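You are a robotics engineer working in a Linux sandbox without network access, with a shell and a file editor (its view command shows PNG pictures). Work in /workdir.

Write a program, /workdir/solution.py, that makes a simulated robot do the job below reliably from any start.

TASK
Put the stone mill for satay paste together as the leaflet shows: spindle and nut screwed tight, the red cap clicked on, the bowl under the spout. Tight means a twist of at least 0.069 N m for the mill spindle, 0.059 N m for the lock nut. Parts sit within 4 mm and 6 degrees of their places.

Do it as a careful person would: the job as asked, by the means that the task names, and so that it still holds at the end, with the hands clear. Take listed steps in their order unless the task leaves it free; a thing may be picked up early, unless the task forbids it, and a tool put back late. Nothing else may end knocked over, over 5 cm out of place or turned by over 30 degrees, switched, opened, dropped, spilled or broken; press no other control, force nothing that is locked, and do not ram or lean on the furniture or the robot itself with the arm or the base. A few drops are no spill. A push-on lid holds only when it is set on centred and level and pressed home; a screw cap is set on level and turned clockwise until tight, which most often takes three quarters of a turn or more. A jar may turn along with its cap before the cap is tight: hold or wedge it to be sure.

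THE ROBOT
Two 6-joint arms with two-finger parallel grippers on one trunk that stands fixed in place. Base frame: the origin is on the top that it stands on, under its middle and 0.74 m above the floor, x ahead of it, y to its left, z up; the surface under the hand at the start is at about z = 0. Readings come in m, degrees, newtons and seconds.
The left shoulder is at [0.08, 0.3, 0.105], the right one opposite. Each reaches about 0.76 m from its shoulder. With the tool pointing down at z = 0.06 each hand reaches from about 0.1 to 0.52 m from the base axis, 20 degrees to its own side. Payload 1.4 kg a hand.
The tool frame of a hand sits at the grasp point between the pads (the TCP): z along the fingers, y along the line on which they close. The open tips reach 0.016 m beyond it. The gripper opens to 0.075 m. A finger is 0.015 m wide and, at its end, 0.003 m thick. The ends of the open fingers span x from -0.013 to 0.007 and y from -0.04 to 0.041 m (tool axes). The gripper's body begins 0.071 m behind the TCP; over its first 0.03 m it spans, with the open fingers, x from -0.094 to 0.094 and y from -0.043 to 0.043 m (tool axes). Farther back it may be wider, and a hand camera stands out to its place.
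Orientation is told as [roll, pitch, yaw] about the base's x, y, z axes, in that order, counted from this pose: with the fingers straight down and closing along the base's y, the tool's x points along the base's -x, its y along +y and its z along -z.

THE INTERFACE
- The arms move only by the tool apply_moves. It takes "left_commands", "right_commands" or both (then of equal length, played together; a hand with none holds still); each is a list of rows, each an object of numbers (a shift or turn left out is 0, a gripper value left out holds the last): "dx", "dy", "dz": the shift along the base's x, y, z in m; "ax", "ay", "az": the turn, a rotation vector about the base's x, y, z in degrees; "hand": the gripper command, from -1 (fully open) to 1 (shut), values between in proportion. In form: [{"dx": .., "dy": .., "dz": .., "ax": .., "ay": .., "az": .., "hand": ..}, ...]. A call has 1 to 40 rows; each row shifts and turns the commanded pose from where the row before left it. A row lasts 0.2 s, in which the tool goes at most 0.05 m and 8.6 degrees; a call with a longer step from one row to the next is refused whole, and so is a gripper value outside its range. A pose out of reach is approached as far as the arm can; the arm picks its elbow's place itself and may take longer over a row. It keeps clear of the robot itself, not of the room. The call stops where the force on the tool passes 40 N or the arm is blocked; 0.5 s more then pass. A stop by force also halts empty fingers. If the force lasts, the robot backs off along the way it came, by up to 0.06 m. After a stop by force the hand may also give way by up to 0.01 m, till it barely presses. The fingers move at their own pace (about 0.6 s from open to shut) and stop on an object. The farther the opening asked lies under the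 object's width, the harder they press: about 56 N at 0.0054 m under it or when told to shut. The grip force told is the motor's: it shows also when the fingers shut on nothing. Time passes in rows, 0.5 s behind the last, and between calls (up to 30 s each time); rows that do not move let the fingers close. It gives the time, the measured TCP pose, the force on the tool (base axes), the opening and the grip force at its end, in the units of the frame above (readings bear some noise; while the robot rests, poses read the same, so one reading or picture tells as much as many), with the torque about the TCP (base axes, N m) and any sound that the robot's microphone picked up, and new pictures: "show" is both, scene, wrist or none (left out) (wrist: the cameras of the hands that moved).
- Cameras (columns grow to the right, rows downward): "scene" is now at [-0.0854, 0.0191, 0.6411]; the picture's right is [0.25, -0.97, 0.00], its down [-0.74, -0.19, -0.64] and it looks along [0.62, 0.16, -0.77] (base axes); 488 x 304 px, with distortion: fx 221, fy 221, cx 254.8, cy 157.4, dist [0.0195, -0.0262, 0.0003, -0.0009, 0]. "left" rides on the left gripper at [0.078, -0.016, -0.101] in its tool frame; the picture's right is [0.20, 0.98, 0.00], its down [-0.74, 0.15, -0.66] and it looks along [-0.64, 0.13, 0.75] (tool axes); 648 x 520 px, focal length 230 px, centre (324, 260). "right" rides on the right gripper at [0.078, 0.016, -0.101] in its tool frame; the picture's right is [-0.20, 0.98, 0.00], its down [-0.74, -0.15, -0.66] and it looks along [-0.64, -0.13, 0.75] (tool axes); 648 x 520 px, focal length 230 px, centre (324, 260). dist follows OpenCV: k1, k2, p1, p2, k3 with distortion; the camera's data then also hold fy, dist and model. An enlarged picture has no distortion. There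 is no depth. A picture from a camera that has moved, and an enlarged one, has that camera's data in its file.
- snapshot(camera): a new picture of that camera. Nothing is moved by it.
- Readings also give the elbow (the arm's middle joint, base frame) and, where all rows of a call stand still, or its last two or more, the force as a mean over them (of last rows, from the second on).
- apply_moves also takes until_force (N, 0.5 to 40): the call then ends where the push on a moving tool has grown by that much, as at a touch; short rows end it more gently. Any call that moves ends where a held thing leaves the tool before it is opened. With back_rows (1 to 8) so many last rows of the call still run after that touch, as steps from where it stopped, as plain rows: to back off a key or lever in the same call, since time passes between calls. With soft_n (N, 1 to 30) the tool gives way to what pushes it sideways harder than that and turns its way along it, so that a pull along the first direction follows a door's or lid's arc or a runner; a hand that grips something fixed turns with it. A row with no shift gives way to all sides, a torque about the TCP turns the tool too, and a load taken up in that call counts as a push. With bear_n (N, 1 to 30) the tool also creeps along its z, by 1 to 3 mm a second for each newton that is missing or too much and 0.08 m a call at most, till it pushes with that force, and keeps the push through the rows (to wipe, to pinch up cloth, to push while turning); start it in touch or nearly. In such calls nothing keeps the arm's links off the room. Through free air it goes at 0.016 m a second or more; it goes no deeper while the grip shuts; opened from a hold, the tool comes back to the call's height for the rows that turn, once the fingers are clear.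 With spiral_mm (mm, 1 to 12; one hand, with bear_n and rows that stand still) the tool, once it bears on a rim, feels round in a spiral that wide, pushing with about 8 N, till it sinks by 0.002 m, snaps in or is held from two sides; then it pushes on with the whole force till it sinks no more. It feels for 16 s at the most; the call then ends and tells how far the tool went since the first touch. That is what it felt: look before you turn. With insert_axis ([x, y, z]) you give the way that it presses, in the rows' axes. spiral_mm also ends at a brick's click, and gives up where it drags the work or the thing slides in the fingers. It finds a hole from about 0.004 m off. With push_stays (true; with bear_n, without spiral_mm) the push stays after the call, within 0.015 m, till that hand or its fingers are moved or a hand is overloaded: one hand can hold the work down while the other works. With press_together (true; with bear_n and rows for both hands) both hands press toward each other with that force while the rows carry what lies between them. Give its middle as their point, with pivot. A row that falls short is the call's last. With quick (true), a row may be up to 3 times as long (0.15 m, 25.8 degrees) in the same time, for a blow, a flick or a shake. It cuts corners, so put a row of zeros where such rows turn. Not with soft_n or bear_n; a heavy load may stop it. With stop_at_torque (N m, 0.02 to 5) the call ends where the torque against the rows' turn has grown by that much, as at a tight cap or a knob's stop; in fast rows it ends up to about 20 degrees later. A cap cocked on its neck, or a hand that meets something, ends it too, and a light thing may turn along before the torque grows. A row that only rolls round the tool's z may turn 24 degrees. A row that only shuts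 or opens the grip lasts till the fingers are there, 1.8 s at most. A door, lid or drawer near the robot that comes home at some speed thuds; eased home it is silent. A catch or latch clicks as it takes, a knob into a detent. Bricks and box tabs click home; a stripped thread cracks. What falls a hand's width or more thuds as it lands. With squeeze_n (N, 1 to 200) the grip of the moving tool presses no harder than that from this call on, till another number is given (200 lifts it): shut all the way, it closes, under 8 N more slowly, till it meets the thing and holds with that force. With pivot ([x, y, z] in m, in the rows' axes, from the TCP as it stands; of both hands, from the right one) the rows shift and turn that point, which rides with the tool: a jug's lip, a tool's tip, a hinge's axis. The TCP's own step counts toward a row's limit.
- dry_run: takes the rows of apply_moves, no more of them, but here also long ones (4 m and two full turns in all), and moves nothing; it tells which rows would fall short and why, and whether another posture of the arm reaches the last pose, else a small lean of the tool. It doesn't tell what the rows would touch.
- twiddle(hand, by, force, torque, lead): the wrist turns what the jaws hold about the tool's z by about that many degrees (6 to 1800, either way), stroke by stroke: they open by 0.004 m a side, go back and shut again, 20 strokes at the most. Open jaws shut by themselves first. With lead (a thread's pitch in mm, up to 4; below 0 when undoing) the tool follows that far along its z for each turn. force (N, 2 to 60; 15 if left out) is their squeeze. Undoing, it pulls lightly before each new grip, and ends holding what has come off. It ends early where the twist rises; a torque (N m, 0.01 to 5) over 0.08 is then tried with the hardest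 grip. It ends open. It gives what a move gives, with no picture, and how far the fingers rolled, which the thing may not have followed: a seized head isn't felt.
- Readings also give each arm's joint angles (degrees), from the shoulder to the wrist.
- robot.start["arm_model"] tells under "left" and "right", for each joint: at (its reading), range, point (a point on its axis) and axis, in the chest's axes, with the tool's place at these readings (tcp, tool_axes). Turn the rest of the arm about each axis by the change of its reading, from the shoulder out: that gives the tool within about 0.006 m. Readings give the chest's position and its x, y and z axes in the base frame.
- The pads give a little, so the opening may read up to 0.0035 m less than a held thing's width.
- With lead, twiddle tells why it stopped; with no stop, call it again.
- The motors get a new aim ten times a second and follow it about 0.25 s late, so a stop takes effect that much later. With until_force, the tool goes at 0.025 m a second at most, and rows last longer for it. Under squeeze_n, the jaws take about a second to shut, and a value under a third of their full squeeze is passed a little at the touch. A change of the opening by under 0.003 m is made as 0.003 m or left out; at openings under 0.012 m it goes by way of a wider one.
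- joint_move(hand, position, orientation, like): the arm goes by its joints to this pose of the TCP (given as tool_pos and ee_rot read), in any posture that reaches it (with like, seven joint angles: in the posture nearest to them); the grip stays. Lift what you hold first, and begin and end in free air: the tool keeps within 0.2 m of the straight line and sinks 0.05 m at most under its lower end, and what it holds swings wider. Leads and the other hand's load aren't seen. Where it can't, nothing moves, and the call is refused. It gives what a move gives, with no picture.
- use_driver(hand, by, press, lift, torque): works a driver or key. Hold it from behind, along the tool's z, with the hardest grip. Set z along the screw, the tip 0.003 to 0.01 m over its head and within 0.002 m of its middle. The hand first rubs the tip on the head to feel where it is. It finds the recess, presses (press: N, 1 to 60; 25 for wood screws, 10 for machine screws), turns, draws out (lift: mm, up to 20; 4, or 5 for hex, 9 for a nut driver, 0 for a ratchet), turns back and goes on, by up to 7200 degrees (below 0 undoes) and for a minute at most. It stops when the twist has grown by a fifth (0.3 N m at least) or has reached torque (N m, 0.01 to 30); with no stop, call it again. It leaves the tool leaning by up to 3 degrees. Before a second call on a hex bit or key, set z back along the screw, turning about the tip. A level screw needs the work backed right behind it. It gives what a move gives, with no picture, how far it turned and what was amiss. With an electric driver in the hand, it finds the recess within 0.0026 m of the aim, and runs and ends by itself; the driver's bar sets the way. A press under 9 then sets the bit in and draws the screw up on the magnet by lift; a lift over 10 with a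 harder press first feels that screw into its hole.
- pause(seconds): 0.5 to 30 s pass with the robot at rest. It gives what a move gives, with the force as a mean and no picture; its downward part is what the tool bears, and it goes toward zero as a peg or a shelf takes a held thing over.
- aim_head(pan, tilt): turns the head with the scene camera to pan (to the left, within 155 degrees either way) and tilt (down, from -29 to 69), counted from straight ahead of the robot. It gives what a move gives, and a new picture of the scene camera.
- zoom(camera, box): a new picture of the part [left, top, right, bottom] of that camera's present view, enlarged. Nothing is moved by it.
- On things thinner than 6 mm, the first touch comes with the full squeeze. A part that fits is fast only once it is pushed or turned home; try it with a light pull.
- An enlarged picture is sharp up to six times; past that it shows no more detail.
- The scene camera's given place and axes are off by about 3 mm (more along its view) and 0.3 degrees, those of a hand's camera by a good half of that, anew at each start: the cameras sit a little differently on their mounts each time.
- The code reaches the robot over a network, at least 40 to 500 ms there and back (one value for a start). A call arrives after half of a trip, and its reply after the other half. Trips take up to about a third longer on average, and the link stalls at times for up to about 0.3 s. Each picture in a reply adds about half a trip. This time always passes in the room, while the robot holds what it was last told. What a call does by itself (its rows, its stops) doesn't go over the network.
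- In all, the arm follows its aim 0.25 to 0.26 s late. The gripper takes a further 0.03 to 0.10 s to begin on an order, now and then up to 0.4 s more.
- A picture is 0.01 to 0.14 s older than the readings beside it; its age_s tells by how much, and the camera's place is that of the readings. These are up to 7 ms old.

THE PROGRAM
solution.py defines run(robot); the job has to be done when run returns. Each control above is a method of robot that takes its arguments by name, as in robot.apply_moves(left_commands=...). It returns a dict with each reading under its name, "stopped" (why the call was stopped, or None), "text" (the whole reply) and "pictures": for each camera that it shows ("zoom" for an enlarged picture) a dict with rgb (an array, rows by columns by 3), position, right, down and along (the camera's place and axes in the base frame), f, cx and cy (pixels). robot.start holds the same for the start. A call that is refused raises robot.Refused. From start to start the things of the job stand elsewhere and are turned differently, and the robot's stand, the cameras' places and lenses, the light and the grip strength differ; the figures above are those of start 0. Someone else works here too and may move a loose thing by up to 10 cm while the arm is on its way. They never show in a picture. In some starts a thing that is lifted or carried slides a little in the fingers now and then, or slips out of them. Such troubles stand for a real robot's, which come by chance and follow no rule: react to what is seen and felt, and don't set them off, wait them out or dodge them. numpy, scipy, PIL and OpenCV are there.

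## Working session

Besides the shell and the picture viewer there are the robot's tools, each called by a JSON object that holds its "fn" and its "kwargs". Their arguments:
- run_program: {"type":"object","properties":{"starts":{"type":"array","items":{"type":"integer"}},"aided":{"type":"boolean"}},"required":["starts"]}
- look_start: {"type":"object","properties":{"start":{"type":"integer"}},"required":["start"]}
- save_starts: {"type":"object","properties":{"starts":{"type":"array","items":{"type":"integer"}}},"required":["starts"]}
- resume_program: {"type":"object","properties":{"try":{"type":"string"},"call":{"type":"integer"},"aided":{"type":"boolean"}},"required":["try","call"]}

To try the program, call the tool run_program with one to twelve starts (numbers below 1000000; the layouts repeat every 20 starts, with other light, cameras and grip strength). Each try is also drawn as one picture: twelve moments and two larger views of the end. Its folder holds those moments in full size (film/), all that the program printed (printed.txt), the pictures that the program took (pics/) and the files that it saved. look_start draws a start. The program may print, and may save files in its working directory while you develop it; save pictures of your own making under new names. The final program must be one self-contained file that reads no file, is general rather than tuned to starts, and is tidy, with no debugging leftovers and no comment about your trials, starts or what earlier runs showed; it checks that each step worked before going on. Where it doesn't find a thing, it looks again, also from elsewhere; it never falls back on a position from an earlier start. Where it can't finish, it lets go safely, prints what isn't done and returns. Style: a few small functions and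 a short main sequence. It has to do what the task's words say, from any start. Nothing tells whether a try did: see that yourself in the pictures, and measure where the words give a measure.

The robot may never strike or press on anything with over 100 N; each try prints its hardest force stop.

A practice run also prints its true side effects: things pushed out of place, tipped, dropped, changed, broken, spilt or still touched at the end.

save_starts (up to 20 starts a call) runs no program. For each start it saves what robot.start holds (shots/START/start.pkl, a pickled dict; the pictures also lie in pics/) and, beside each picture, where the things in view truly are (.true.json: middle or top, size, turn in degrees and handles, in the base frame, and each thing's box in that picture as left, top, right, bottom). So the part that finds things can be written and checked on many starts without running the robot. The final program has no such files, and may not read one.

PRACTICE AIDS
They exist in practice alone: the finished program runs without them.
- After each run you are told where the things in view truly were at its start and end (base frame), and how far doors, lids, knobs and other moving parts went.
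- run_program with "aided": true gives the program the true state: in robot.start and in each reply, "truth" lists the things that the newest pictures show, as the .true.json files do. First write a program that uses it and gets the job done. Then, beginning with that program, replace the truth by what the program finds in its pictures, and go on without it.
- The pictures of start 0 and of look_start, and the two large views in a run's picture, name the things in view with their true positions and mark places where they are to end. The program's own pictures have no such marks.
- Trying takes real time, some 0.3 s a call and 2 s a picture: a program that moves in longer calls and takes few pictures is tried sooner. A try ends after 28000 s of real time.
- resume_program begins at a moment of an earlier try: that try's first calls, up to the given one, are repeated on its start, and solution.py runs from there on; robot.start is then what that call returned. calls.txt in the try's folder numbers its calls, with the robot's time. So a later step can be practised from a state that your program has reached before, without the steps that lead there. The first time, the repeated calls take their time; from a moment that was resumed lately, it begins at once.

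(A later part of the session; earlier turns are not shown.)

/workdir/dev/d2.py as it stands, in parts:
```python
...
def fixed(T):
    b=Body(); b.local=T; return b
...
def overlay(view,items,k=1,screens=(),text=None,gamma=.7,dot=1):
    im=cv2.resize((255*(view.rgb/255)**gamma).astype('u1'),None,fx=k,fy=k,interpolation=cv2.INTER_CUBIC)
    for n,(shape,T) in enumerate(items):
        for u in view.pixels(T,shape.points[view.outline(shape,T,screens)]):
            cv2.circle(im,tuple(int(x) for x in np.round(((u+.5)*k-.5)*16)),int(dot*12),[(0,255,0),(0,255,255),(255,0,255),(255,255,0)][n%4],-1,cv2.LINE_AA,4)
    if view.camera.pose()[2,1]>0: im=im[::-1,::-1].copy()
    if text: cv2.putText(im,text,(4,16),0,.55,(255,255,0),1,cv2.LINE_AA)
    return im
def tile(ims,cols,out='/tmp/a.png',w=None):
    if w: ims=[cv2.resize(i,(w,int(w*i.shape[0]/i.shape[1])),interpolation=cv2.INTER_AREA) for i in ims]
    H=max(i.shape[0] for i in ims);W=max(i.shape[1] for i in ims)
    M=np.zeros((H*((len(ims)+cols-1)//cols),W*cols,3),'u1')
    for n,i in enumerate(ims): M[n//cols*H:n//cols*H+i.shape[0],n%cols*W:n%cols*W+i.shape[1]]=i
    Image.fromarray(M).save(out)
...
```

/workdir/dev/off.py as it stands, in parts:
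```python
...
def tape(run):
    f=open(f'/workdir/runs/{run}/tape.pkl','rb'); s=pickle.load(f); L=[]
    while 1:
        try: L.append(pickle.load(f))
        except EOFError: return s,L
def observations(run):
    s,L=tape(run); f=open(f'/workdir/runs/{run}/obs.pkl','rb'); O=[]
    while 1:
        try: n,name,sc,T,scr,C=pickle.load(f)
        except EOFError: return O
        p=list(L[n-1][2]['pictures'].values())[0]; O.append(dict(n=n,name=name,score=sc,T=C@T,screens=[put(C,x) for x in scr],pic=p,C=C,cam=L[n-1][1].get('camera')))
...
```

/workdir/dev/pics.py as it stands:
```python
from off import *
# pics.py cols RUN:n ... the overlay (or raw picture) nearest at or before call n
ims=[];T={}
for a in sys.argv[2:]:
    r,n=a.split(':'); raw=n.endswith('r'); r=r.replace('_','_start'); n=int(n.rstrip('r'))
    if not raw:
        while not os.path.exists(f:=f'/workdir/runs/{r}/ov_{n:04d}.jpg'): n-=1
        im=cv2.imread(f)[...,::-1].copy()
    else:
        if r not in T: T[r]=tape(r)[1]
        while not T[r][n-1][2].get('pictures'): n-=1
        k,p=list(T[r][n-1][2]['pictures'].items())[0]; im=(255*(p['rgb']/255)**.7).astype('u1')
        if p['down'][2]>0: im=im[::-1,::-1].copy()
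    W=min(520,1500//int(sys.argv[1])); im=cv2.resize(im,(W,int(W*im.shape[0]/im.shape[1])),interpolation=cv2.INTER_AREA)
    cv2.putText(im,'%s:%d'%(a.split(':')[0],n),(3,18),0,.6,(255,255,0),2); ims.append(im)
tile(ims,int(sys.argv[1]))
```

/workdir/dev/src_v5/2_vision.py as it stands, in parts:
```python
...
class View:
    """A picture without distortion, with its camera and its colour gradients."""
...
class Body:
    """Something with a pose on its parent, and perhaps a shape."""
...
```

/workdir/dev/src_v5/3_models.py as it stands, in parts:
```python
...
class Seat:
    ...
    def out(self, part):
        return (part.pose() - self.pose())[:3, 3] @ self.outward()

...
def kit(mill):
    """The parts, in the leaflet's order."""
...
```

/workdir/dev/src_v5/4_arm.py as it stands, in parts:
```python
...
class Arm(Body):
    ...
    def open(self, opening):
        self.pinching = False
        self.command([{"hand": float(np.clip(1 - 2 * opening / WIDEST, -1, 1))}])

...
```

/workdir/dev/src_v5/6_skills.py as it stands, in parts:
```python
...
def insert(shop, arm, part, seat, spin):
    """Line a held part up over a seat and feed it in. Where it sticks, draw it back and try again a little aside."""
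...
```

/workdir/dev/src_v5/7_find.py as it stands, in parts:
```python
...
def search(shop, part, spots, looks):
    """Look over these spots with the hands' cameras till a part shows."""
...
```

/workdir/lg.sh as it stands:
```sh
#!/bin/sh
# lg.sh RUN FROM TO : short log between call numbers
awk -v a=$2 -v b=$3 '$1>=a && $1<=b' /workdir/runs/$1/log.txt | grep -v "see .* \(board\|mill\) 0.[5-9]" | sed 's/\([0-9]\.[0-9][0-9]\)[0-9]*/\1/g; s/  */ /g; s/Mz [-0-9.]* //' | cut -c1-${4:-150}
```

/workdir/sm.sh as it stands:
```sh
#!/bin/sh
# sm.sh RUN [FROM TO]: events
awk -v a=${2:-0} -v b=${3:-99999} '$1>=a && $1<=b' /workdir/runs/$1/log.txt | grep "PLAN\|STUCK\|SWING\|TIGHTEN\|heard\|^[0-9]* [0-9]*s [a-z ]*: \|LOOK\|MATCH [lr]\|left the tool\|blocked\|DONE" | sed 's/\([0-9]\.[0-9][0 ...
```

View /workdir/runs/030_start22/film.png

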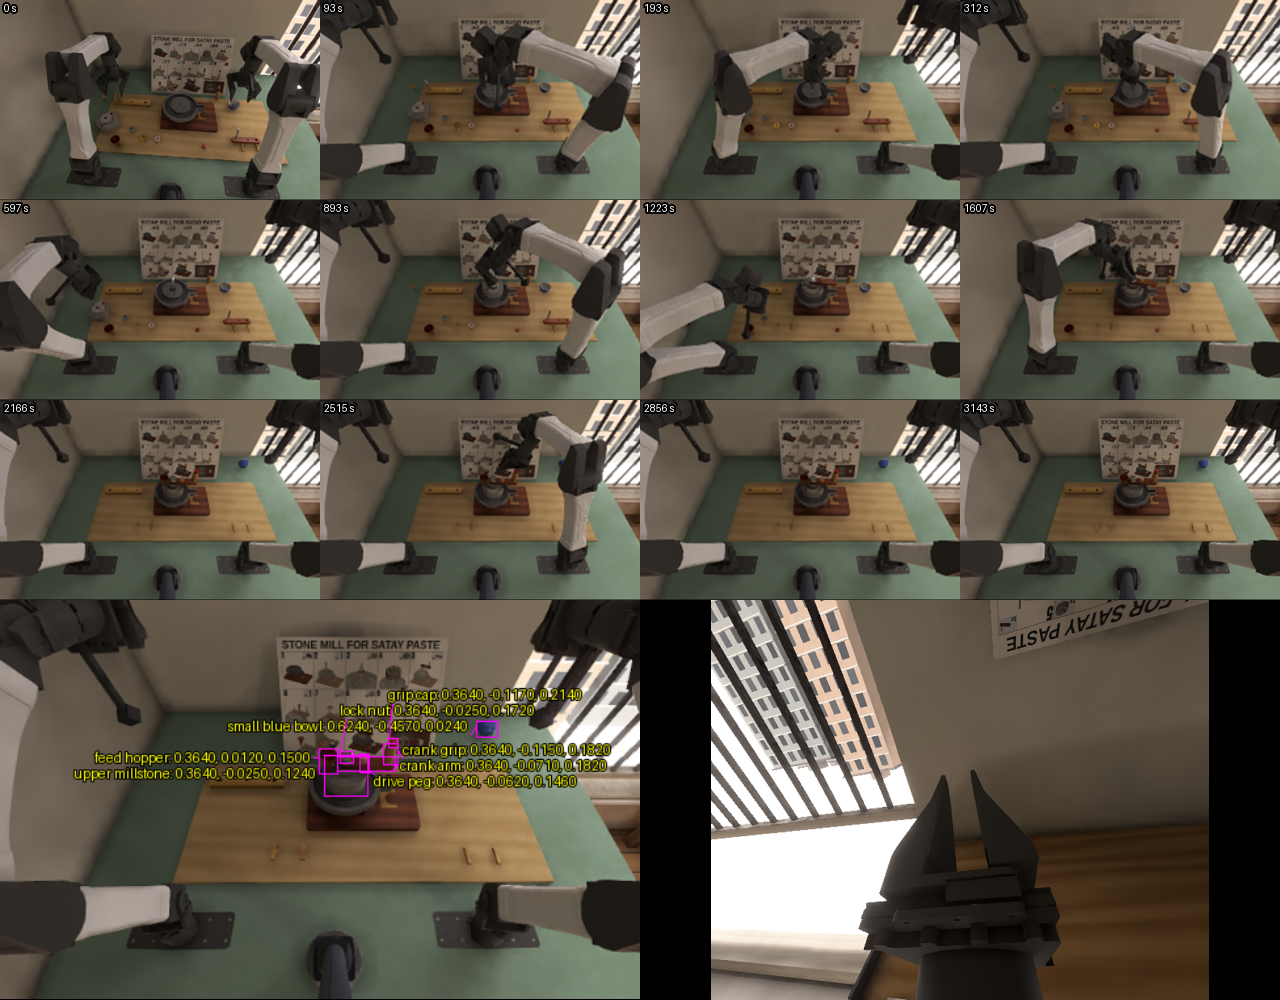

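```bash
cd /workdir && for s in 39 57 77; do ./sm.sh 030_start$s 360 | tr ';' '\n' | grep -v "MATCH\|heard: cl" | tr '\n' ';'; echo; echo; done; grep -h "left the tool" runs/0[23]*/log.txt | wc -l; grep "left the tool" runs/02[34]*/log.txt runs/030*/log.txt | sed 's/F \[.*\] Mz//; s/; the comm.*//; s/  */ /g' | cut -c1-200
```

```text
389 LOOK crank arm right 10 10 0.81 79;398 PLAN crank arm right cost 8.4 lean 45 ;455 SWING crank arm left -38.54 0.0;480 LOOK drive peg left 8 8 0.84 27;485 PLAN drive peg left cost 1.3 lean 45 ;554 STUCK drive peg 11.70;580 STUCK drive peg 11.76;614 STUCK drive peg 7.78;641 STUCK drive peg 11.68;673 STUCK drive peg 9.93;707 STUCK drive peg 11.88;739 STUCK drive peg 10.30;775 STUCK drive peg 7.33;780 drive peg: it does not go in;821 LOOK drive peg left 8 8 0.35 -0;824 LOOK drive peg left 113 347 0.00 -inf;827 LOOK drive peg right 105 234 0.00 -inf;830 LOOK drive peg left 42 129 0.00 -inf;833 LOOK drive peg left 11 87 0.00 -inf;836 LOOK drive peg right 23 76 0.45 4;840 LOOK drive peg right 231 1930 0.00 -inf;843 LOOK drive peg left 221 1699 0.33 -0;846 LOOK drive peg right 203 1478 0.43 2;850 LOOK drive peg left 175 1275 0.20 -3;853 LOOK drive peg right 129 1100 0.00 -inf;856 LOOK drive peg left 153 971 0.72 23;859 drive peg: there is no way to hold it;877 LOOK drive peg left 8 8 0.42 4;880 drive peg: there is no way to hold it;898 LOOK drive peg left 8 8 0.62 15;901 drive peg: there is no way to hold it;919 LOOK drive peg left 8 8 0.47 7;922 drive peg: there is no way to hold it;;

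386 LOOK crank arm right 9 9 0.65 48;391 PLAN crank arm left cost 3.3 lean 45 ;452 SWING crank arm right 139.43 14.67;483 SWING crank arm left 15.68 0.0;514 LOOK drive peg left 9 9 0.78 11;519 PLAN drive peg left cost 1.3 lean 53 ;594 LOOK white washer left 9 9 0.95 18;599 PLAN white washer left cost 2.4 lean 30 ;653 LOOK lock nut left 11 11 0.74 24;658 PLAN lock nut left cost 1.6 lean 38 ;718 TIGHTEN left 17 lean 70;863 LOOK crank grip right 6 6 0.81 24;896 PLAN crank grip right cost 8.2 lean 75 ;922 crank grip: the fingers missed it;946 LOOK crank grip right 96 321 0.00 -inf;949 LOOK crank grip left 91 225 0.00 -inf;952 LOOK crank grip right 32 134 0.72 19;955 crank grip: there is no way to hold it;973 LOOK crank grip right 103 323 0.00 -inf;976 LOOK crank grip left 60 220 0.00 -inf;979 LOOK crank grip right 55 160 0.71 20;982 crank grip: there is no way to hold it;1000 LOOK crank grip right 100 321 0.00 -inf;1003 LOOK crank grip left 95 221 0.00 -inf;1006 LOOK crank grip right 55 126 0.69 26;1009 crank grip: there is no way to hold it;1027 LOOK crank grip right 100 322 0.00 -inf;1030 LOOK crank grip left 98 222 0.00 -inf;1033 LOOK crank grip right 59 124 0.70 26;1036 crank grip: there is no way to hold it;;

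387 LOOK crank arm right 9 9 0.69 48;392 PLAN crank arm left cost 3.3 lean 45 ;447 SWING crank arm right 138.79 14.60;477 SWING crank arm left 14.79 0.0;505 LOOK drive peg left 9 9 0.67 9;510 PLAN drive peg left cost 2.3 lean 45 ;514 drive peg: it does not lie as it did;534 LOOK drive peg left 9 9 0.64 11;539 PLAN drive peg left cost 1.3 lean 45 ;612 STUCK drive peg 11.55;654 LOOK white washer left 9 9 0.86 18;659 PLAN white washer left cost 2.4 lean 37 ;717 LOOK lock nut right 10 10 0.69 18;722 PLAN lock nut right cost 1.5 lean 45 ;786 TIGHTEN left 17 lean 70;954 LOOK crank grip right 6 6 0.87 26;987 PLAN crank grip right cost 8.2 lean 82 ;1000 crank grip: the arm does not get there;1021 LOOK crank grip right 6 6 0.67 17;1024 crank grip: there is no way to hold it;1042 LOOK crank grip right 6 6 0.75 22;1045 crank grip: there is no way to hold it;1063 LOOK crank grip right 6 6 0.68 20;1066 crank grip: there is no way to hold it;1084 LOOK crank grip right 6 6 0.79 24;1125 PLAN crank grip right cost 14.5 lean 90 ;1190 LOOK red cap right 9 9 0.89 13;1195 PLAN red cap right cost 1.7 lean 37 ;1237 STUCK red cap 7.06;1276 heard: snap;1287 LOOK feed hopper left 10 10 0.77 37;1292 PLAN feed hopper left cost 0.1 lean 45 ;1349 LOOK bowl right 12 12 0.69 43;1354 PLAN bowl right cost 1.0 lean 37 ;1358 bowl: it does not lie as it did;1378 LOOK bowl right 10 10 0.75 62;1383 PLAN bowl right cost 1.0 lean 38 ;;

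7
runs/024_start75/log.txt:360 596s mv l 7 [ 0.01 0.59 50.02] p [220.9 272.5 109.5] 0.0 o 0.0 46.1 stopped in row 5 (left hand): the held thing left the tool
runs/030_start22/log.txt:829 1219s mv l 7 [ 0.29 0.11 49.97] p [256.9 185.4 84.7] 0.0 o 16.4 0.2 stopped in row 7 (left hand): the held thing left the tool
runs/030_start22/log.txt:1318 1937s mv r 20 [-68.52 132.25 -5.01] p [ 471.2 -313.1 185.4] -0.01 o 33.9 0.0 heard: thud | stopped in row 12 (right hand): the held thing left the tool
runs/030_start60/log.txt:762 1167s mv l 20 [128.98 74.75 149.84] p [304.1 -25.7 165.6] 0.03 o 0.0 12.8 stopped in row 5 (left hand): the held thing left the tool
```

```bash
cd /workdir && awk '$1>=470 && $1<=800' runs/030_start39/log.txt | grep "TRUTH\|STUCK\|feed" | sed 's/\([0-9]\.[0-9][0-9][0-9]\)[0-9]*/\1/g; s/  */ /g' | awk '/feed/{printf "%.0f/%.0f ", $4,$5; next} {print}' | cut -c1-200;  python3 dev/pics.py 3 030_39:541 030_39:542 030_39:553 030_39:554 030_39:640 030_39:641
```

```text
478 733s TRUTH upper stone [0.414, 0.125, 0.124] -90.0 0 belief [413.13 122.58 123.69] out -0.3 spin -0.1
478 733s TRUTH crank arm [0.415, 0.077, 0.18] -90.0 7 belief [413.98 74.87 180.23] out 2.6 spin 0.3
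483 746s TRUTH drive peg [0.542, 0.379, 0.036] 104.0 0 belief [541.6 376.76 35.15] out -112.2 spin 154.5
522 786s TRUTH drive peg [0.415, 0.083, 0.187] 26.0 7 belief [413.83 81.74 186.26] out 39.8 spin 80.3
11/-0 8/-0 2/-3 1/-3 529 790s TRUTH drive peg [0.415, 0.085, 0.173] 26.0 7 belief [413.48 83.25 173.05] out 26.5 spin 80.1
545 800s TRUTH drive peg [0.418, 0.088, 0.162] 32.0 1 belief [416.57 85.49 161.24] out 14.5 spin 80.1
14/3 11/3 11/6 11/9 11/11 11/14 554 806s TRUTH drive peg [0.419, 0.088, 0.159] 31.0 1 belief [417.11 85.45 158.42] out 11.7 spin 80.2
554 806s STUCK drive peg 11.709
572 819s TRUTH drive peg [0.418, 0.088, 0.161] 31.0 0 belief [415.97 84.99 160.53] out 13.8 spin 80.2
12/1 11/4 11/6 11/9 11/12 580 824s TRUTH drive peg [0.419, 0.087, 0.159] 30.0 1 belief [417.73 85.07 158.5 ] out 11.8 spin 80.0
580 824s STUCK drive peg 11.765
602 842s TRUTH drive peg [0.418, 0.086, 0.165] 25.0 4 belief [417.75 81.95 164.54] out 17.8 spin 79.9
17/2 16/4 14/5 10/4 9/7 9/9 9/12 7/14 6/16 614 850s TRUTH drive peg [0.416, 0.086, 0.155] 25.0 4 belief [415.68 83.52 154.48] out 7.8 spin 80.0
614 850s STUCK drive peg 7.785
633 865s TRUTH drive peg [0.419, 0.088, 0.161] 25.0 2 belief [417.04 85.79 160.66] out 13.9 spin 80.0
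12/1 11/4 11/6 11/9 11/12 641 870s TRUTH drive peg [0.42, 0.087, 0.159] 24.0 1 belief [418.18 85.65 158.43] out 11.7 spin 80.3
641 870s STUCK drive peg 11.680
664 888s TRUTH drive peg [0.417, 0.087, 0.162] 24.0 0 belief [414.54 84.8 161.16] out 14.4 spin 80.2
11/-0 11/2 10/5 10/7 9/10 9/12 673 894s TRUTH drive peg [0.417, 0.086, 0.157] 23.0 2 belief [415.83 84.17 156.66] out 9.9 spin 80.1
673 894s STUCK drive peg 9.935
697 914s TRUTH drive peg [0.42, 0.086, 0.164] 23.0 3 belief [418.84 82.9 163.53] out 16.8 spin 80.3
12/-2 12/1 11/4 11/6 11/9 11/12 11/15 707 921s TRUTH drive peg [0.419, 0.086, 0.159] 22.0 4 belief [417.83 83.95 158.58] out 11.9 spin 80.2
707 921s STUCK drive peg 11.882
729 938s TRUTH drive peg [0.419, 0.087, 0.164] 22.0 1 belief [416.49 84.95 164.11] out 17.4 spin 80.1
17/3 14/3 12/4 11/5 10/8 10/10 9/13 739 945s TRUTH drive peg [0.417, 0.087, 0.157] 22.0 0 belief [415.56 84.83 157.05] out 10.3 spin 79.8
739 945s STUCK drive peg 10.301
764 966s TRUTH drive peg [0.417, 0.085, 0.164] 22.0 3 belief [415.75 82.03 163.92] out 17.2 spin 80.0
13/-1 12/1 9/1 7/2 6/4 6/7 6/10 6/13 775 973s TRUTH drive peg [0.416, 0.085, 0.154] 22.0 4 belief [414.68 83.32 154.03] out 7.3 spin 79.8
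775 973s STUCK drive peg 7.335
```

View /tmp/a.png

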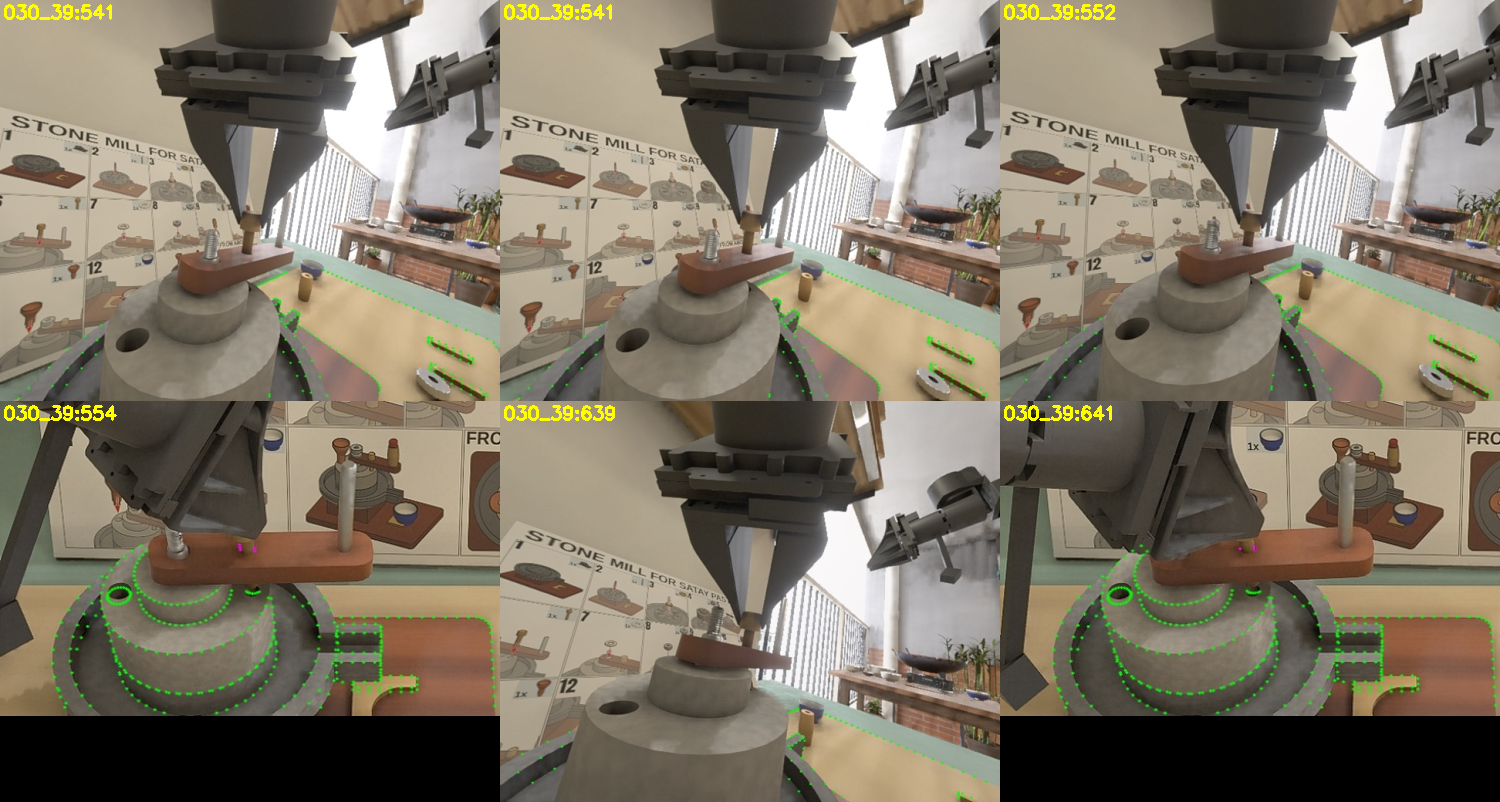

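```bash
cd /workdir && ./lg.sh 030_start39 519 580 140 | grep -v "f230\|mill"; cd dev; cat > q4.py <<'E'
from off import *
s,L=tape(sys.argv[1]); last=None
for n in range(int(sys.argv[2]),int(sys.argv[3])):
    r=L[n-1][2]; t={x['name']:x for x in r.get('truth',[])}
    if 'upper millstone' in t and 'drive peg' in t and L[n-1][1].get('camera')=='scene':
        print(n,*['%s %s %.0f/%.0f'%(k[-5:],t[k]['centre'],t[k]['yaw'],t[k]['tilt']) for k in ('upper millstone','crank arm','drive peg') if k in t])
E
python3 q4.py 030_start39 510 780
```

```text
520 784s see left f700 drive peg 0.87 [ 0.04 -0.01 0.03 -0. -0.03 0. ] 
520 784s see left f700 crank arm 0.75 [-0.66 0.05 -0.12 -0.03 -0.09 0.01] 
520 784s see scene f1225 crank arm 0.83 [-0. 0.01 -0.01 0. 0.01 -0. ] 
520 784s see scene f1225 drive peg 0.71 [ 0.2 -0.27 -0.23 0.02 0.02 -0.02] 
521 785s mv l 1 [ 1.47 1.39 -3.29] p [413.9 80.4 230.3] F [-1.6, 1.0, -1.6] o 14.5 36.9 
521 785s down [-1.02 0.54 -1.17 -0.08 -0.13 -0.09]
522 786s mv l 1 [-0.43 -0.22 -4.09] p [414. 80.3 225.4] F [1.0, -0.7, 1.2] o 14.5 36.4 
522 786s down [ 0.38 0.48 0.72 0.05 0.08 -0.14]
522 786s TRUTH drive peg [0.41, 0.08, 0.18] 26.0 7 belief [413.83 81.74 186.26] out 39.8 spin 80.3
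523 787s mv l 2 [-0.57 0.06 -2.97] p [413.5 79.7 222.2] F [2.1, 0.7, 3.0] o 14.5 36.9 
523 787s feed 11.05 -0.14 [ 0.16 -0.7 0. -0.06 0.03 0.04]
524 788s mv l 2 [-0.12 1.01 -2.9 ] p [413.3 80.8 219.4] F [-0.7, -0.6, 0.8] o 14.5 36.9 
524 788s feed 8.14 -0.05 [-0.13 0.02 0. -0.06 0.04 0.04]
525 789s mv l 1 [ 0.03 0.23 -2.99] p [412.7 80.7 213.4] F [4.6, -2.3, 3.6] o 14.5 36.6 
525 789s feed 2.17 -3.02 [-0.54 -0.45 0. 0.27 0.05 -0.33]
526 790s mv l 1 [ 0.55 0.84 -1.61] p [413.8 81.7 212.1] F [0.1, 0.4, 1.3] o 14.5 37.3 
526 790s feed 0.80 -2.72 [ 0.47 0.46 0. 0.18 0.01 -0.12]
529 790s see left f700 drive peg 0.79 [ 0.24 -0.3 0.03 -0.21 -0.16 -0. ] 
529 790s see left f700 crank arm 0.81 [ 0.18 0.16 0.11 -0.02 0.1 -0.22] 
529 790s see scene f1225 crank arm 0.84 [-0.04 -0. -0.03 0.02 -0.02 -0.01] 
529 790s see scene f1225 drive peg 0.75 [-0.08 0.09 0.03 0.01 0.01 0. ] 
529 790s TRUTH drive peg [0.41, 0.08, 0.17] 26.0 7 belief [413.48 83.25 173.05] out 26.5 spin 80.1
532 790s see left f700 drive peg 0.80 [ 0.07 -0.07 -0.06 0.05 0.04 -0. ] 
532 790s see left f700 upper stone 0.81 [-0. 0.09 -0.03 0.05 -0.04 5.23] 
532 790s see scene f1225 upper stone 0.65 [ 0.01 -0.05 -0.01 -0. 0. 0.02] 
532 790s see scene f1225 drive peg 0.68 [-0.28 0.3 0.07 0.12 0.11 0. ] 
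533 793s mv l 4 [ 0.78 5.72 -1.93] p [413.6 88.1 209.3] F [0.9, -1.0, 0.8] o 14.5 36.6 
534 794s mv l 3 [ 0.78 -0.55 0.7 ] p [413.6 87.9 209.4] F [-0.5, 0.1, -0.3] o 14.5 37.3 
535 795s mv l 3 [ 0.69 -0.34 0.54] p [414.2 87.9 210.1] F [-1.2, 0.8, -1.2] o 14.5 37.2 
538 795s see left f700 drive peg 0.84 [-0.1 0.1 0.05 -0.03 -0.03 0. ] 
538 795s see left f700 upper stone 0.67 [ 0.32 0.07 -0.05 0. -0.04 -0.02] 
538 795s see scene f1225 upper stone 0.66 [-0.01 -0.01 0.01 -0. 0. 0.01] 
538 795s see scene f1225 drive peg 0.58 [-0.13 0.14 0.03 0.05 0.04 0. ] 
539 797s mv l 1 [ 0.22 -1.33 -2.52] p [414.4 87.1 210.3] F [0.1, -0.2, -0.1] o 14.5 36.7 
539 797s down [-1.62 0.29 -2.19 -0.05 -0.18 -0.02]
540 798s mv l 1 [ 0.02 -0.54 -5.22] p [414.4 86.8 204. ] F [0.9, -0.2, 1.3] o 14.5 37.0 
540 798s down [ 0.93 0.13 0.65 -0.05 -0.18 -0.02]
543 798s see left f700 drive peg 0.91 [ 0.02 -0.02 0.02 -0.02 -0.02 0. ] 
543 798s see left f700 upper stone 0.63 [ 0.26 -0.06 -0.03 0.03 -0.02 -0. ] 
543 798s see scene f1225 upper stone 0.67 [-0.01 -0.01 0.01 -0. 0. 0.02] 
543 798s see scene f1225 drive peg 0.00 [ 0. 0. 0. 0. 0. -0.] MISS
544 800s mv l 1 [-0.82 -1.09 -1.34] p [414.3 86.5 203.7] F [0.2, -0.2, 1.0] o 14.5 36.9 
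544 800s down [-0.58 1.03 -0.85 -0.15 -0.19 0.01]
545 800s mv l 1 [-0.72 -0.8 -3.54] p [414.3 86. 200.7] F [-2.0, 1.0, -3.0] o 14.5 36.9 
545 800s down [-0.48 0.77 -0.25 -0.31 0.1 0.17]
545 800s TRUTH drive peg [0.41, 0.08, 0.16] 32.0 1 belief [416.57 85.49 161.24] out 14.5 spin 80.1
546 801s mv l 2 [-0.72 -0.32 -3.03] p [414.1 85.9 200.2] F [0.0, 1.3, 1.0] o 14.5 37.2 
546 801s feed 14.01 2.52 [ 0.67 0.52 0. 0.26 -0.14 0.13]
547 802s mv l 2 [-0.52 -0.22 -3.03] p [414.3 86.3 197.7] F [0.6, -0.3, 3.7] o 14.5 37.3 
547 802s feed 11.49 3.05 [ 0.96 0.78 0. 0.1 -0.26 0.23]
548 803s mv l 2 [-0.71 -0.64 -3.04] p [414.3 86.6 197.5] F [0.4, 0.3, 2.3] o 14.5 36.6 
548 803s feed 11.31 5.89 [ 1. 0.69 0. -0.24 -0.33 0.1 ]
549 804s mv l 2 [-0.71 -0.94 -3.03] p [413.9 85.7 197.1] F [-2.7, 3.6, 0.5] o 14.5 36.9 
549 804s feed 10.87 8.51 [ 1. -0.38 0. -0.4 -0.62 0.05]
550 805s mv l 2 [-0.31 -0.04 -3.07] p [414.1 85.4 197. ] F [-3.0, 2.8, 3.0] o 14.5 36.6 
550 805s feed 10.77 11.48 [ 1.16 -0.57 0. -0.31 -0.56 0.05]
551 806s mv l 2 [-0.5 0.26 -3.06] p [414.3 85.2 196.9] F [-2.4, 2.6, 2.8] o 14.5 36.4 
551 806s feed 10.69 14.44 [ 1.19 -0.75 0. -0.32 -0.39 0. ]
554 806s see left f700 drive peg 0.92 [-0.46 0.53 0.01 0.74 0.66 0. ] 
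554 806s see left f700 upper stone 0.71 [ 0.38 0.15 -0.17 0.01 -0. -0.07] 
554 806s see scene f1225 upper stone 0.64 [ 0.01 0.01 0. -0.01 0. 0.01] 
554 806s see scene f1225 drive peg 0.00 [-0. 0. 0. 0. 0. 0.] MISS
554 806s TRUTH drive peg [0.41, 0.08, 0.15] 31.0 1 belief [417.11 85.45 158.42] out 11.7 spin 80.2
554 806s STUCK drive peg 11.70
555 808s mv l 1 [ 2.96 1.36 14.69] p [415.3 86.4 197.5] F [-4.6, 2.7, -3.8] o 14.5 37.1 
556 809s mv l 3 [-0.03 0.05 7.67] p [414.3 85.5 201.8] F [-1.1, 1.7, -1.9] o 14.5 36.8 
557 810s mv l 3 [0.78 0.76 2.7 ] p [414.3 85.9 204.2] F [-0.8, 0.0, -0.5] o 14.5 37.0 
560 810s see left f700 drive peg 0.89 [-0.25 0.3 0.04 0.18 0.14 0. ] 
560 810s see left f700 upper stone 0.67 [-0.14 -0.03 0.01 0.02 -0.07 -0.03] 
560 810s see scene f1225 upper stone 0.66 [ 0.02 -0.03 -0. -0. 0. 0.01] 
560 810s see scene f1225 drive peg 0.00 [ 0. -0. 0. -0. -0. 0.] MISS
561 813s mv l 3 [-0.85 -0.17 5.89] p [414.3 86.3 206.9] F [0.3, 0.7, -0.3] o 14.5 36.5 
562 814s mv l 3 [-0.68 -0.46 2.55] p [413.1 85.9 210.3] F [1.5, 0.7, 0.5] o 14.5 36.6 
565 814s see left f700 drive peg 0.82 [-0.06 0.07 0.02 0.06 0.04 0. ] 
565 814s see left f700 upper stone 0.63 [ 0.15 -0.01 0.01 0. -0.03 -0.02] 
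565 814s see scene f1225 upper stone 0.66 [-0.01 -0.02 0. -0. 0. 0.01] 
565 814s see scene f1225 drive peg 0.61 [-0.07 0.07 0.02 0.02 0.02 0. ] 
566 816s mv l 1 [ 0.53 -0.36 -2.6 ] p [413. 85.9 209.9] F [4.7, 0.2, 3.4] o 14.5 36.3 
566 816s down [-1.14 -0.3 -1.97 -0.02 -0.05 0.23]
567 816s mv l 1 [ 0.63 -0.37 -4.7 ] p [413.8 86.3 206.1] F [1.9, -0.9, 2.6] o 14.5 36.6 
567 816s down [-0.29 0.57 -0.97 -0.06 -0.14 0.09]
570 816s see left f700 drive peg 0.84 [-0.21 0.26 -0.01 0.37 0.28 0. ] 
570 816s see left f700 upper stone 0.69 [-0.1 -0.11 -0.03 -0.01 -0.06 0.04] 
570 816s see scene f1225 upper stone 0.66 [ 0. -0. 0. -0. 0. 0.] 
570 816s see scene f1225 drive peg 0.59 [ 0.01 -0.01 -0. -0. -0. -0. ] 
571 818s mv l 1 [-0.28 -0.38 -3.48] p [413.5 86. 203.4] F [1.5, 0.8, 1.0] o 14.5 36.9 
571 818s down [-0.51 0.04 -0.6 -0.13 0.17 0.27]
572 819s mv l 1 [ 0.01 -0.09 -3.28] p [413.8 86.1 199.9] F [1.3, 0.0, 1.4] o 14.5 36.9 
572 819s down [ 0.15 0.34 0.17 -0.02 -0.1 -0.27]
572 819s TRUTH drive peg [0.41, 0.08, 0.16] 31.0 0 belief [415.97 84.99 160.53] out 13.8 spin 80.2
573 820s mv l 2 [-0.28 -0.21 -2.99] p [413.7 86.3 197.8] F [2.5, 0.8, 3.1] o 14.5 37.2 
573 820s feed 11.66 0.89 [ 0.28 0.08 0. -0.32 -0.1 0.18]
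574 821s mv l 2 [-0.17 -0.43 -3.01] p [413.6 86.2 197.6] F [0.6, 0.8, 3.8] o 14.5 37.0 
574 821s feed 11.41 3.70 [ 0.79 -0.27 0. -0.53 -0.65 0.06]
575 822s mv l 2 [-0.07 -0.33 -3.06] p [414. 85.8 197.3] F [-2.8, 2.4, -0.3] o 14.5 36.4 
575 822s feed 11.16 6.45 [ 0.65 -0.23 0. -0.16 -0.14 0.02]
576 823s mv l 2 [-0.47 0.07 -3.01] p [414. 85.8 197.2] F [-0.8, 2.1, 2.7] o 14.5 36.7 
576 823s feed 11.04 9.36 [ 0.77 -0.28 0. -0.21 -0.25 0. ]
577 824s mv l 2 [-0.47 0.07 -3.02] p [415. 85.3 197. ] F [-0.7, 2.2, 3.8] o 14.5 36.4 
577 824s feed 10.81 12.18 [ 2.11 -0.73 0. -0.25 -0.52 0.03]
580 824s see left f700 drive peg 0.78 [-0.67 0.82 0.11 0.99 0.84 0. ] 
580 824s see left f700 upper stone 0.63 [ 0.21 0.12 -0.12 -0.01 -0. 0.01] 
580 824s see scene f1225 upper stone 0.65 [-0.01 0.06 0. -0.01 0. -0. ] 
580 824s see scene f1225 drive peg 0.00 [ 0. -0. 0. 0. -0. -0.] MISS
580 824s TRUTH drive peg [0.41, 0.08, 0.15] 30.0 1 belief [417.73 85.07 158.5 ] out 11.8 spin 80.0
580 824s STUCK drive peg 11.76
515 stone [0.414, 0.125, 0.124] -90/0 k arm [0.415, 0.077, 0.18] -90/7 e peg [0.415, 0.082, 0.197] 26/7
520 stone [0.414, 0.125, 0.124] -90/0 k arm [0.415, 0.077, 0.18] -90/7 e peg [0.413, 0.082, 0.193] 26/6
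529 stone [0.414, 0.125, 0.124] -90/0 k arm [0.415, 0.077, 0.18] -90/7 e peg [0.415, 0.085, 0.173] 26/7
532 stone [0.414, 0.125, 0.124] -90/0 k arm [0.415, 0.077, 0.18] -90/7 e peg [0.415, 0.085, 0.173] 26/7
538 stone [0.414, 0.125, 0.124] -90/0 k arm [0.419, 0.077, 0.181] -86/6 e peg [0.417, 0.088, 0.171] 31/0
543 stone [0.414, 0.125, 0.124] -90/0 k arm [0.42, 0.077, 0.181] -84/6 e peg [0.418, 0.088, 0.165] 32/0
554 stone [0.414, 0.124, 0.124] -90/0 k arm [0.42, 0.078, 0.181] -83/5 e peg [0.419, 0.088, 0.159] 31/1
560 stone [0.414, 0.124, 0.124] -90/0 k arm [0.42, 0.077, 0.181] -84/5 e peg [0.418, 0.087, 0.165] 31/1
565 stone [0.414, 0.124, 0.124] -90/0 k arm [0.418, 0.078, 0.181] -86/4 e peg [0.417, 0.087, 0.171] 31/0
570 stone [0.414, 0.124, 0.124] -89/0 k arm [0.419, 0.078, 0.181] -85/5 e peg [0.418, 0.087, 0.167] 31/0
580 stone [0.415, 0.124, 0.124] -89/0 k arm [0.421, 0.078, 0.181] -83/4 e peg [0.419, 0.087, 0.159] 30/1
585 stone [0.415, 0.124, 0.124] -89/0 k arm [0.421, 0.078, 0.181] -83/4 e peg [0.419, 0.087, 0.164] 30/1
595 stone [0.415, 0.124, 0.124] -89/0 k arm [0.419, 0.08, 0.187] -84/2 e peg [0.418, 0.087, 0.171] 30/3
600 stone [0.415, 0.124, 0.124] -89/0 k arm [0.418, 0.078, 0.184] -85/1 e peg [0.417, 0.086, 0.169] 29/1
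614 stone [0.415, 0.124, 0.124] -89/0 k arm [0.417, 0.077, 0.181] -87/5 e peg [0.416, 0.086, 0.155] 25/4
620 stone [0.414, 0.124, 0.124] -90/0 k arm [0.414, 0.077, 0.181] -90/4 e peg [0.414, 0.086, 0.164] 24/4
626 stone [0.414, 0.124, 0.124] -90/0 k arm [0.417, 0.078, 0.182] -87/2 e peg [0.416, 0.086, 0.171] 24/0
631 stone [0.414, 0.124, 0.124] -90/0 k arm [0.419, 0.078, 0.182] -85/3 e peg [0.418, 0.087, 0.168] 24/1
641 stone [0.414, 0.124, 0.124] -89/0 k arm [0.422, 0.077, 0.181] -82/4 e peg [0.42, 0.087, 0.159] 24/1
647 stone [0.414, 0.124, 0.124] -89/0 k arm [0.419, 0.077, 0.181] -85/5 e peg [0.418, 0.087, 0.165] 24/1
657 stone [0.414, 0.124, 0.124] -89/0 k arm [0.418, 0.077, 0.181] -86/5 e peg [0.417, 0.087, 0.172] 24/0
662 stone [0.414, 0.124, 0.124] -89/0 k arm [0.418, 0.077, 0.181] -86/5 e peg [0.417, 0.087, 0.167] 24/0
673 stone [0.414, 0.124, 0.124] -88/0 k arm [0.418, 0.077, 0.181] -86/5 e peg [0.417, 0.086, 0.157] 23/2
680 stone [0.414, 0.124, 0.124] -88/0 k arm [0.415, 0.077, 0.182] -90/4 e peg [0.415, 0.086, 0.164] 23/3
690 stone [0.414, 0.124, 0.124] -88/0 k arm [0.42, 0.079, 0.185] -82/0 e peg [0.42, 0.086, 0.172] 23/0
695 stone [0.414, 0.124, 0.124] -88/0 k arm [0.421, 0.078, 0.182] -82/3 e peg [0.42, 0.086, 0.169] 23/1
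707 stone [0.414, 0.124, 0.124] -88/0 k arm [0.421, 0.077, 0.181] -83/3 e peg [0.419, 0.086, 0.159] 22/4
715 stone [0.414, 0.124, 0.124] -88/0 k arm [0.417, 0.077, 0.182] -88/4 e peg [0.416, 0.085, 0.163] 22/4
722 stone [0.414, 0.124, 0.124] -88/0 k arm [0.418, 0.077, 0.182] -86/3 e peg [0.417, 0.086, 0.172] 22/0
727 stone [0.414, 0.124, 0.124] -88/0 k arm [0.42, 0.077, 0.181] -84/4 e peg [0.418, 0.087, 0.168] 22/1
739 stone [0.414, 0.123, 0.124] -87/0 k arm [0.418, 0.076, 0.181] -85/5 e peg [0.417, 0.087, 0.157] 22/0
747 stone [0.414, 0.124, 0.124] -88/0 k arm [0.416, 0.076, 0.181] -89/6 e peg [0.416, 0.087, 0.164] 22/0
757 stone [0.414, 0.123, 0.124] -88/0 k arm [0.417, 0.078, 0.184] -86/2 e peg [0.417, 0.086, 0.172] 22/0
762 stone [0.414, 0.123, 0.124] -88/0 k arm [0.418, 0.077, 0.181] -85/4 e peg [0.418, 0.086, 0.169] 23/1
775 stone [0.414, 0.123, 0.124] -88/0 k arm [0.417, 0.076, 0.181] -88/4 e peg [0.416, 0.085, 0.154] 22/4
```

```bash
cd /workdir && python3 dev/pics.py 3 030_39:531 030_39:532 030_39:537 ; grep -h "see [lr].* upper stone" runs/030_*/log.txt runs/024_*/log.txt | python3 -c "
import sys,re,numpy as np
a=[(abs(float(re.search(r'\[(.*)\]',l)[1].split()[-1])),l) for l in sys.stdin]
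print(len(a),[sum(x[0]>t for x in a) for t in (1,2,3,5)])"
```

```text
759 [48, 16, 7, 1]
```

View /tmp/a.png

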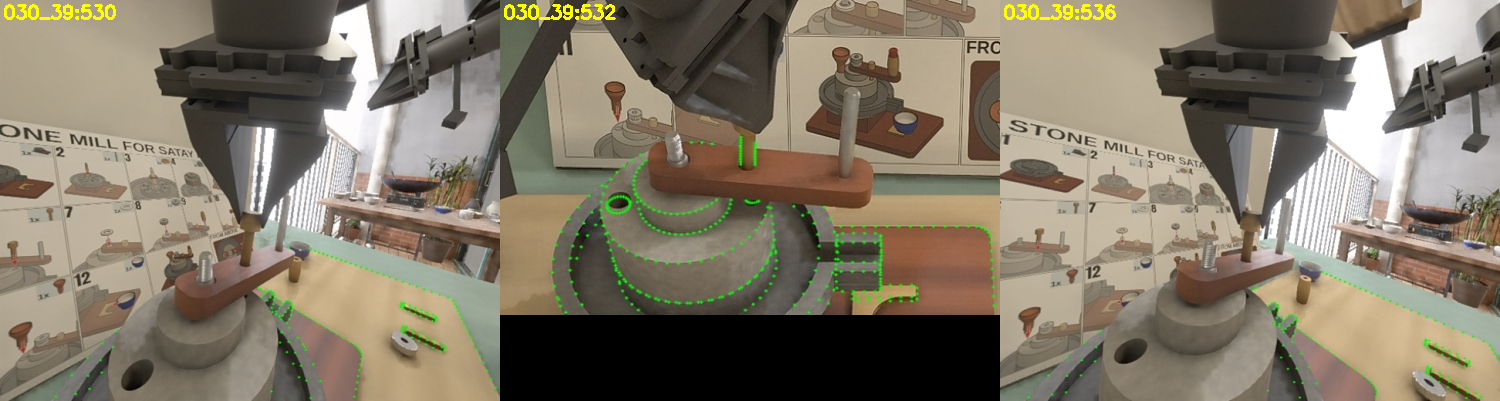

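```bash
cd /workdir && ls runs/030_start39/ov_053*; python3 - <<'E'
import cv2,numpy as np
a=cv2.imread('/workdir/runs/030_start39/ov_0532.jpg'); print(a.shape)
import sys; sys.path.insert(0,'dev')
from off import *
O=[o for o in observations('030_start39') if o['n']==532 and o['name']=='upper stone']
s,L=tape('030_start39'); ims=[]
for o,n in zip(O,(531,532)):
    p=list(L[n-1][2]['pictures'].values())[0]; v=View(p,fixed(o['C'])); shop=kit(Body())
    ims.append(overlay(v,[(shop[2].shape,o['T'])],1,o['screens']))
tile(ims,2)
E
```

```text
runs/030_start39/ov_0530.jpg
runs/030_start39/ov_0532.jpg
runs/030_start39/ov_0536.jpg
runs/030_start39/ov_0538.jpg
(308, 488, 3)
```

View /tmp/a.png

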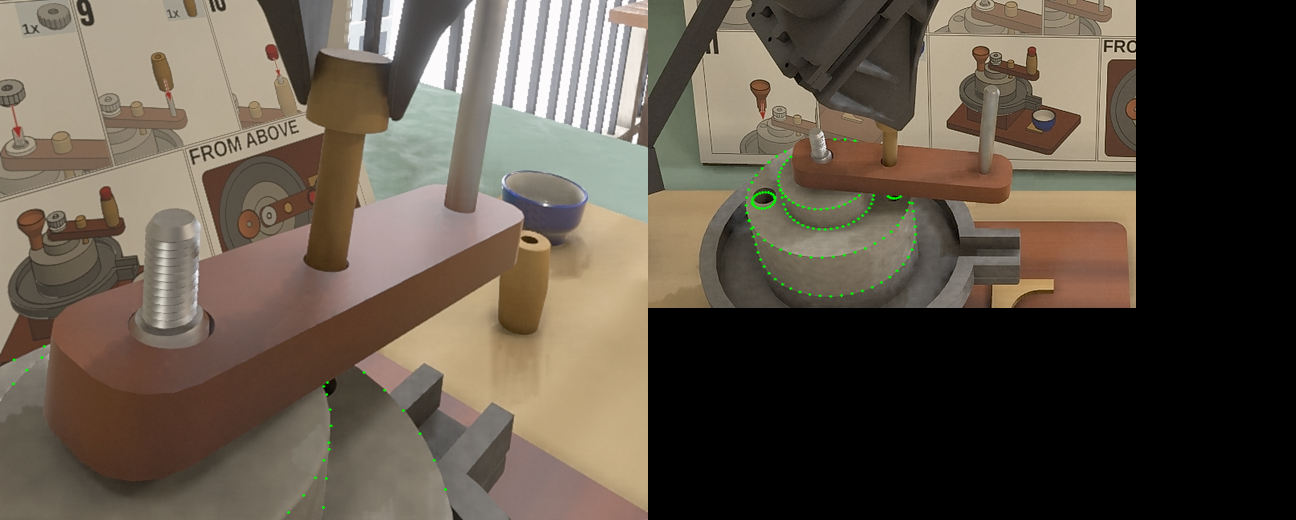

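```bash
cd /workdir && cat > dev/q5.py <<'E'
import sys,re,glob,numpy as np
for run in sorted(sum((glob.glob('/workdir/runs/'+a) for a in sys.argv[1:]),[])):
    on=False; out=[]; s=0; st=None
    for l in open(run+'/log.txt'):
        if 'TRUTH upper stone' in l and not on: st=re.search(r'\] (\S+) \d+ belief \[(.*)\].*spin (\S+)',l); c=np.array(eval(re.search(r'(\[.*?\])',l)[1]))*1e3
        if 'PLAN drive peg' in l and not on: on=True; out.append('yaw %s/%s'%(st[1],st[3]))
        if not on: continue
        if 'SAVED' in l: break
        m=re.search(r'see (\w+) f\d+ upper stone (\S+) \[(.*)\]',l)
        if m:
            d=float(m[3].split()[-1]); s+=d
            if abs(d)>.8: out.append('%s%+.1f'%(m[1][0],d))
        m=re.search(r'TRUTH drive peg (\[.*?\]) \S+ (\d+).* out (\S+)',l)
        if m and 9<float(m[3])<20: out.append('(%.0f,%.0f t%s o%.0f)'%(*(np.array(eval(m[1]))*1e3-c)[:2],m[2],float(m[3])))
        if 'STUCK' in l: out.append('STUCK')
    print(run[-11:],*out[:14])
E
python3 dev/q5.py '024_*' '030_*'
```

```text
024_start30 yaw -90.0/-0.0 (1,-36 t1 o15)
024_start31 yaw -90.0/0.3 (1,-37 t3 o20) l-1.1
024_start32 yaw -90.0/-0.3 (1,-37 t0 o17)
024_start34 yaw -89.0/0.6 STUCK STUCK STUCK (1,-36 t2 o15)
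024_start36 yaw -90.0/-0.2
024_start39
024_start62 yaw -91.0/-1.7 STUCK (-1,-37 t1 o13)
024_start64 yaw -90.0/0.0 l-0.9 (0,-38 t1 o16) s+2.5
024_start65 yaw -90.0/-0.4 (0,-37 t2 o15)
024_start73 yaw -89.0/0.6 (0,-37 t0 o10)
024_start75 yaw -89.0/0.3 r+1.3 (1,-37 t0 o14)
024_start77
030_start22 yaw -90.0/-0.1 (0,-36 t0 o19)
030_start27 yaw -92.0/-1.9 (0,-37 t0 o15) l-1.3 s+1.0
030_start34 yaw -91.0/-0.3 s-0.9 (0,-38 t1 o14)
030_start39 yaw -90.0/-0.1 l+5.2 (4,-37 t1 o14) (5,-37 t1 o12) STUCK (4,-37 t0 o14) (5,-38 t1 o12) STUCK (4,-39 t4 o18) STUCK (5,-37 t2 o14) (6,-38 t1 o12) STUCK (3,-38 t0 o14)
030_start41 yaw -89.0/0.6 STUCK (1,-37 t1 o15)
030_start43 yaw -90.0/-0.7 (0,-37 t1 o9)
030_start49 yaw -90.0/-0.5 (0,-37 t0 o15) s-1.0
030_start57 yaw -90.0/-0.9 (-1,-36 t1 o13)
030_start58 yaw -90.0/0.3 (1,-36 t1 o14)
030_start60 yaw -89.0/0.5 (1,-36 t1 o16) s-1.1
030_start65 yaw -90.0/-0.5 STUCK STUCK STUCK l+1.5 s-1.4 (0,-37 t1 o11)
030_start77 yaw -90.0/-0.3 l+1.0 (2,-37 t1 o15) (2,-38 t1 o12) STUCK (1,-37 t1 o15)
```

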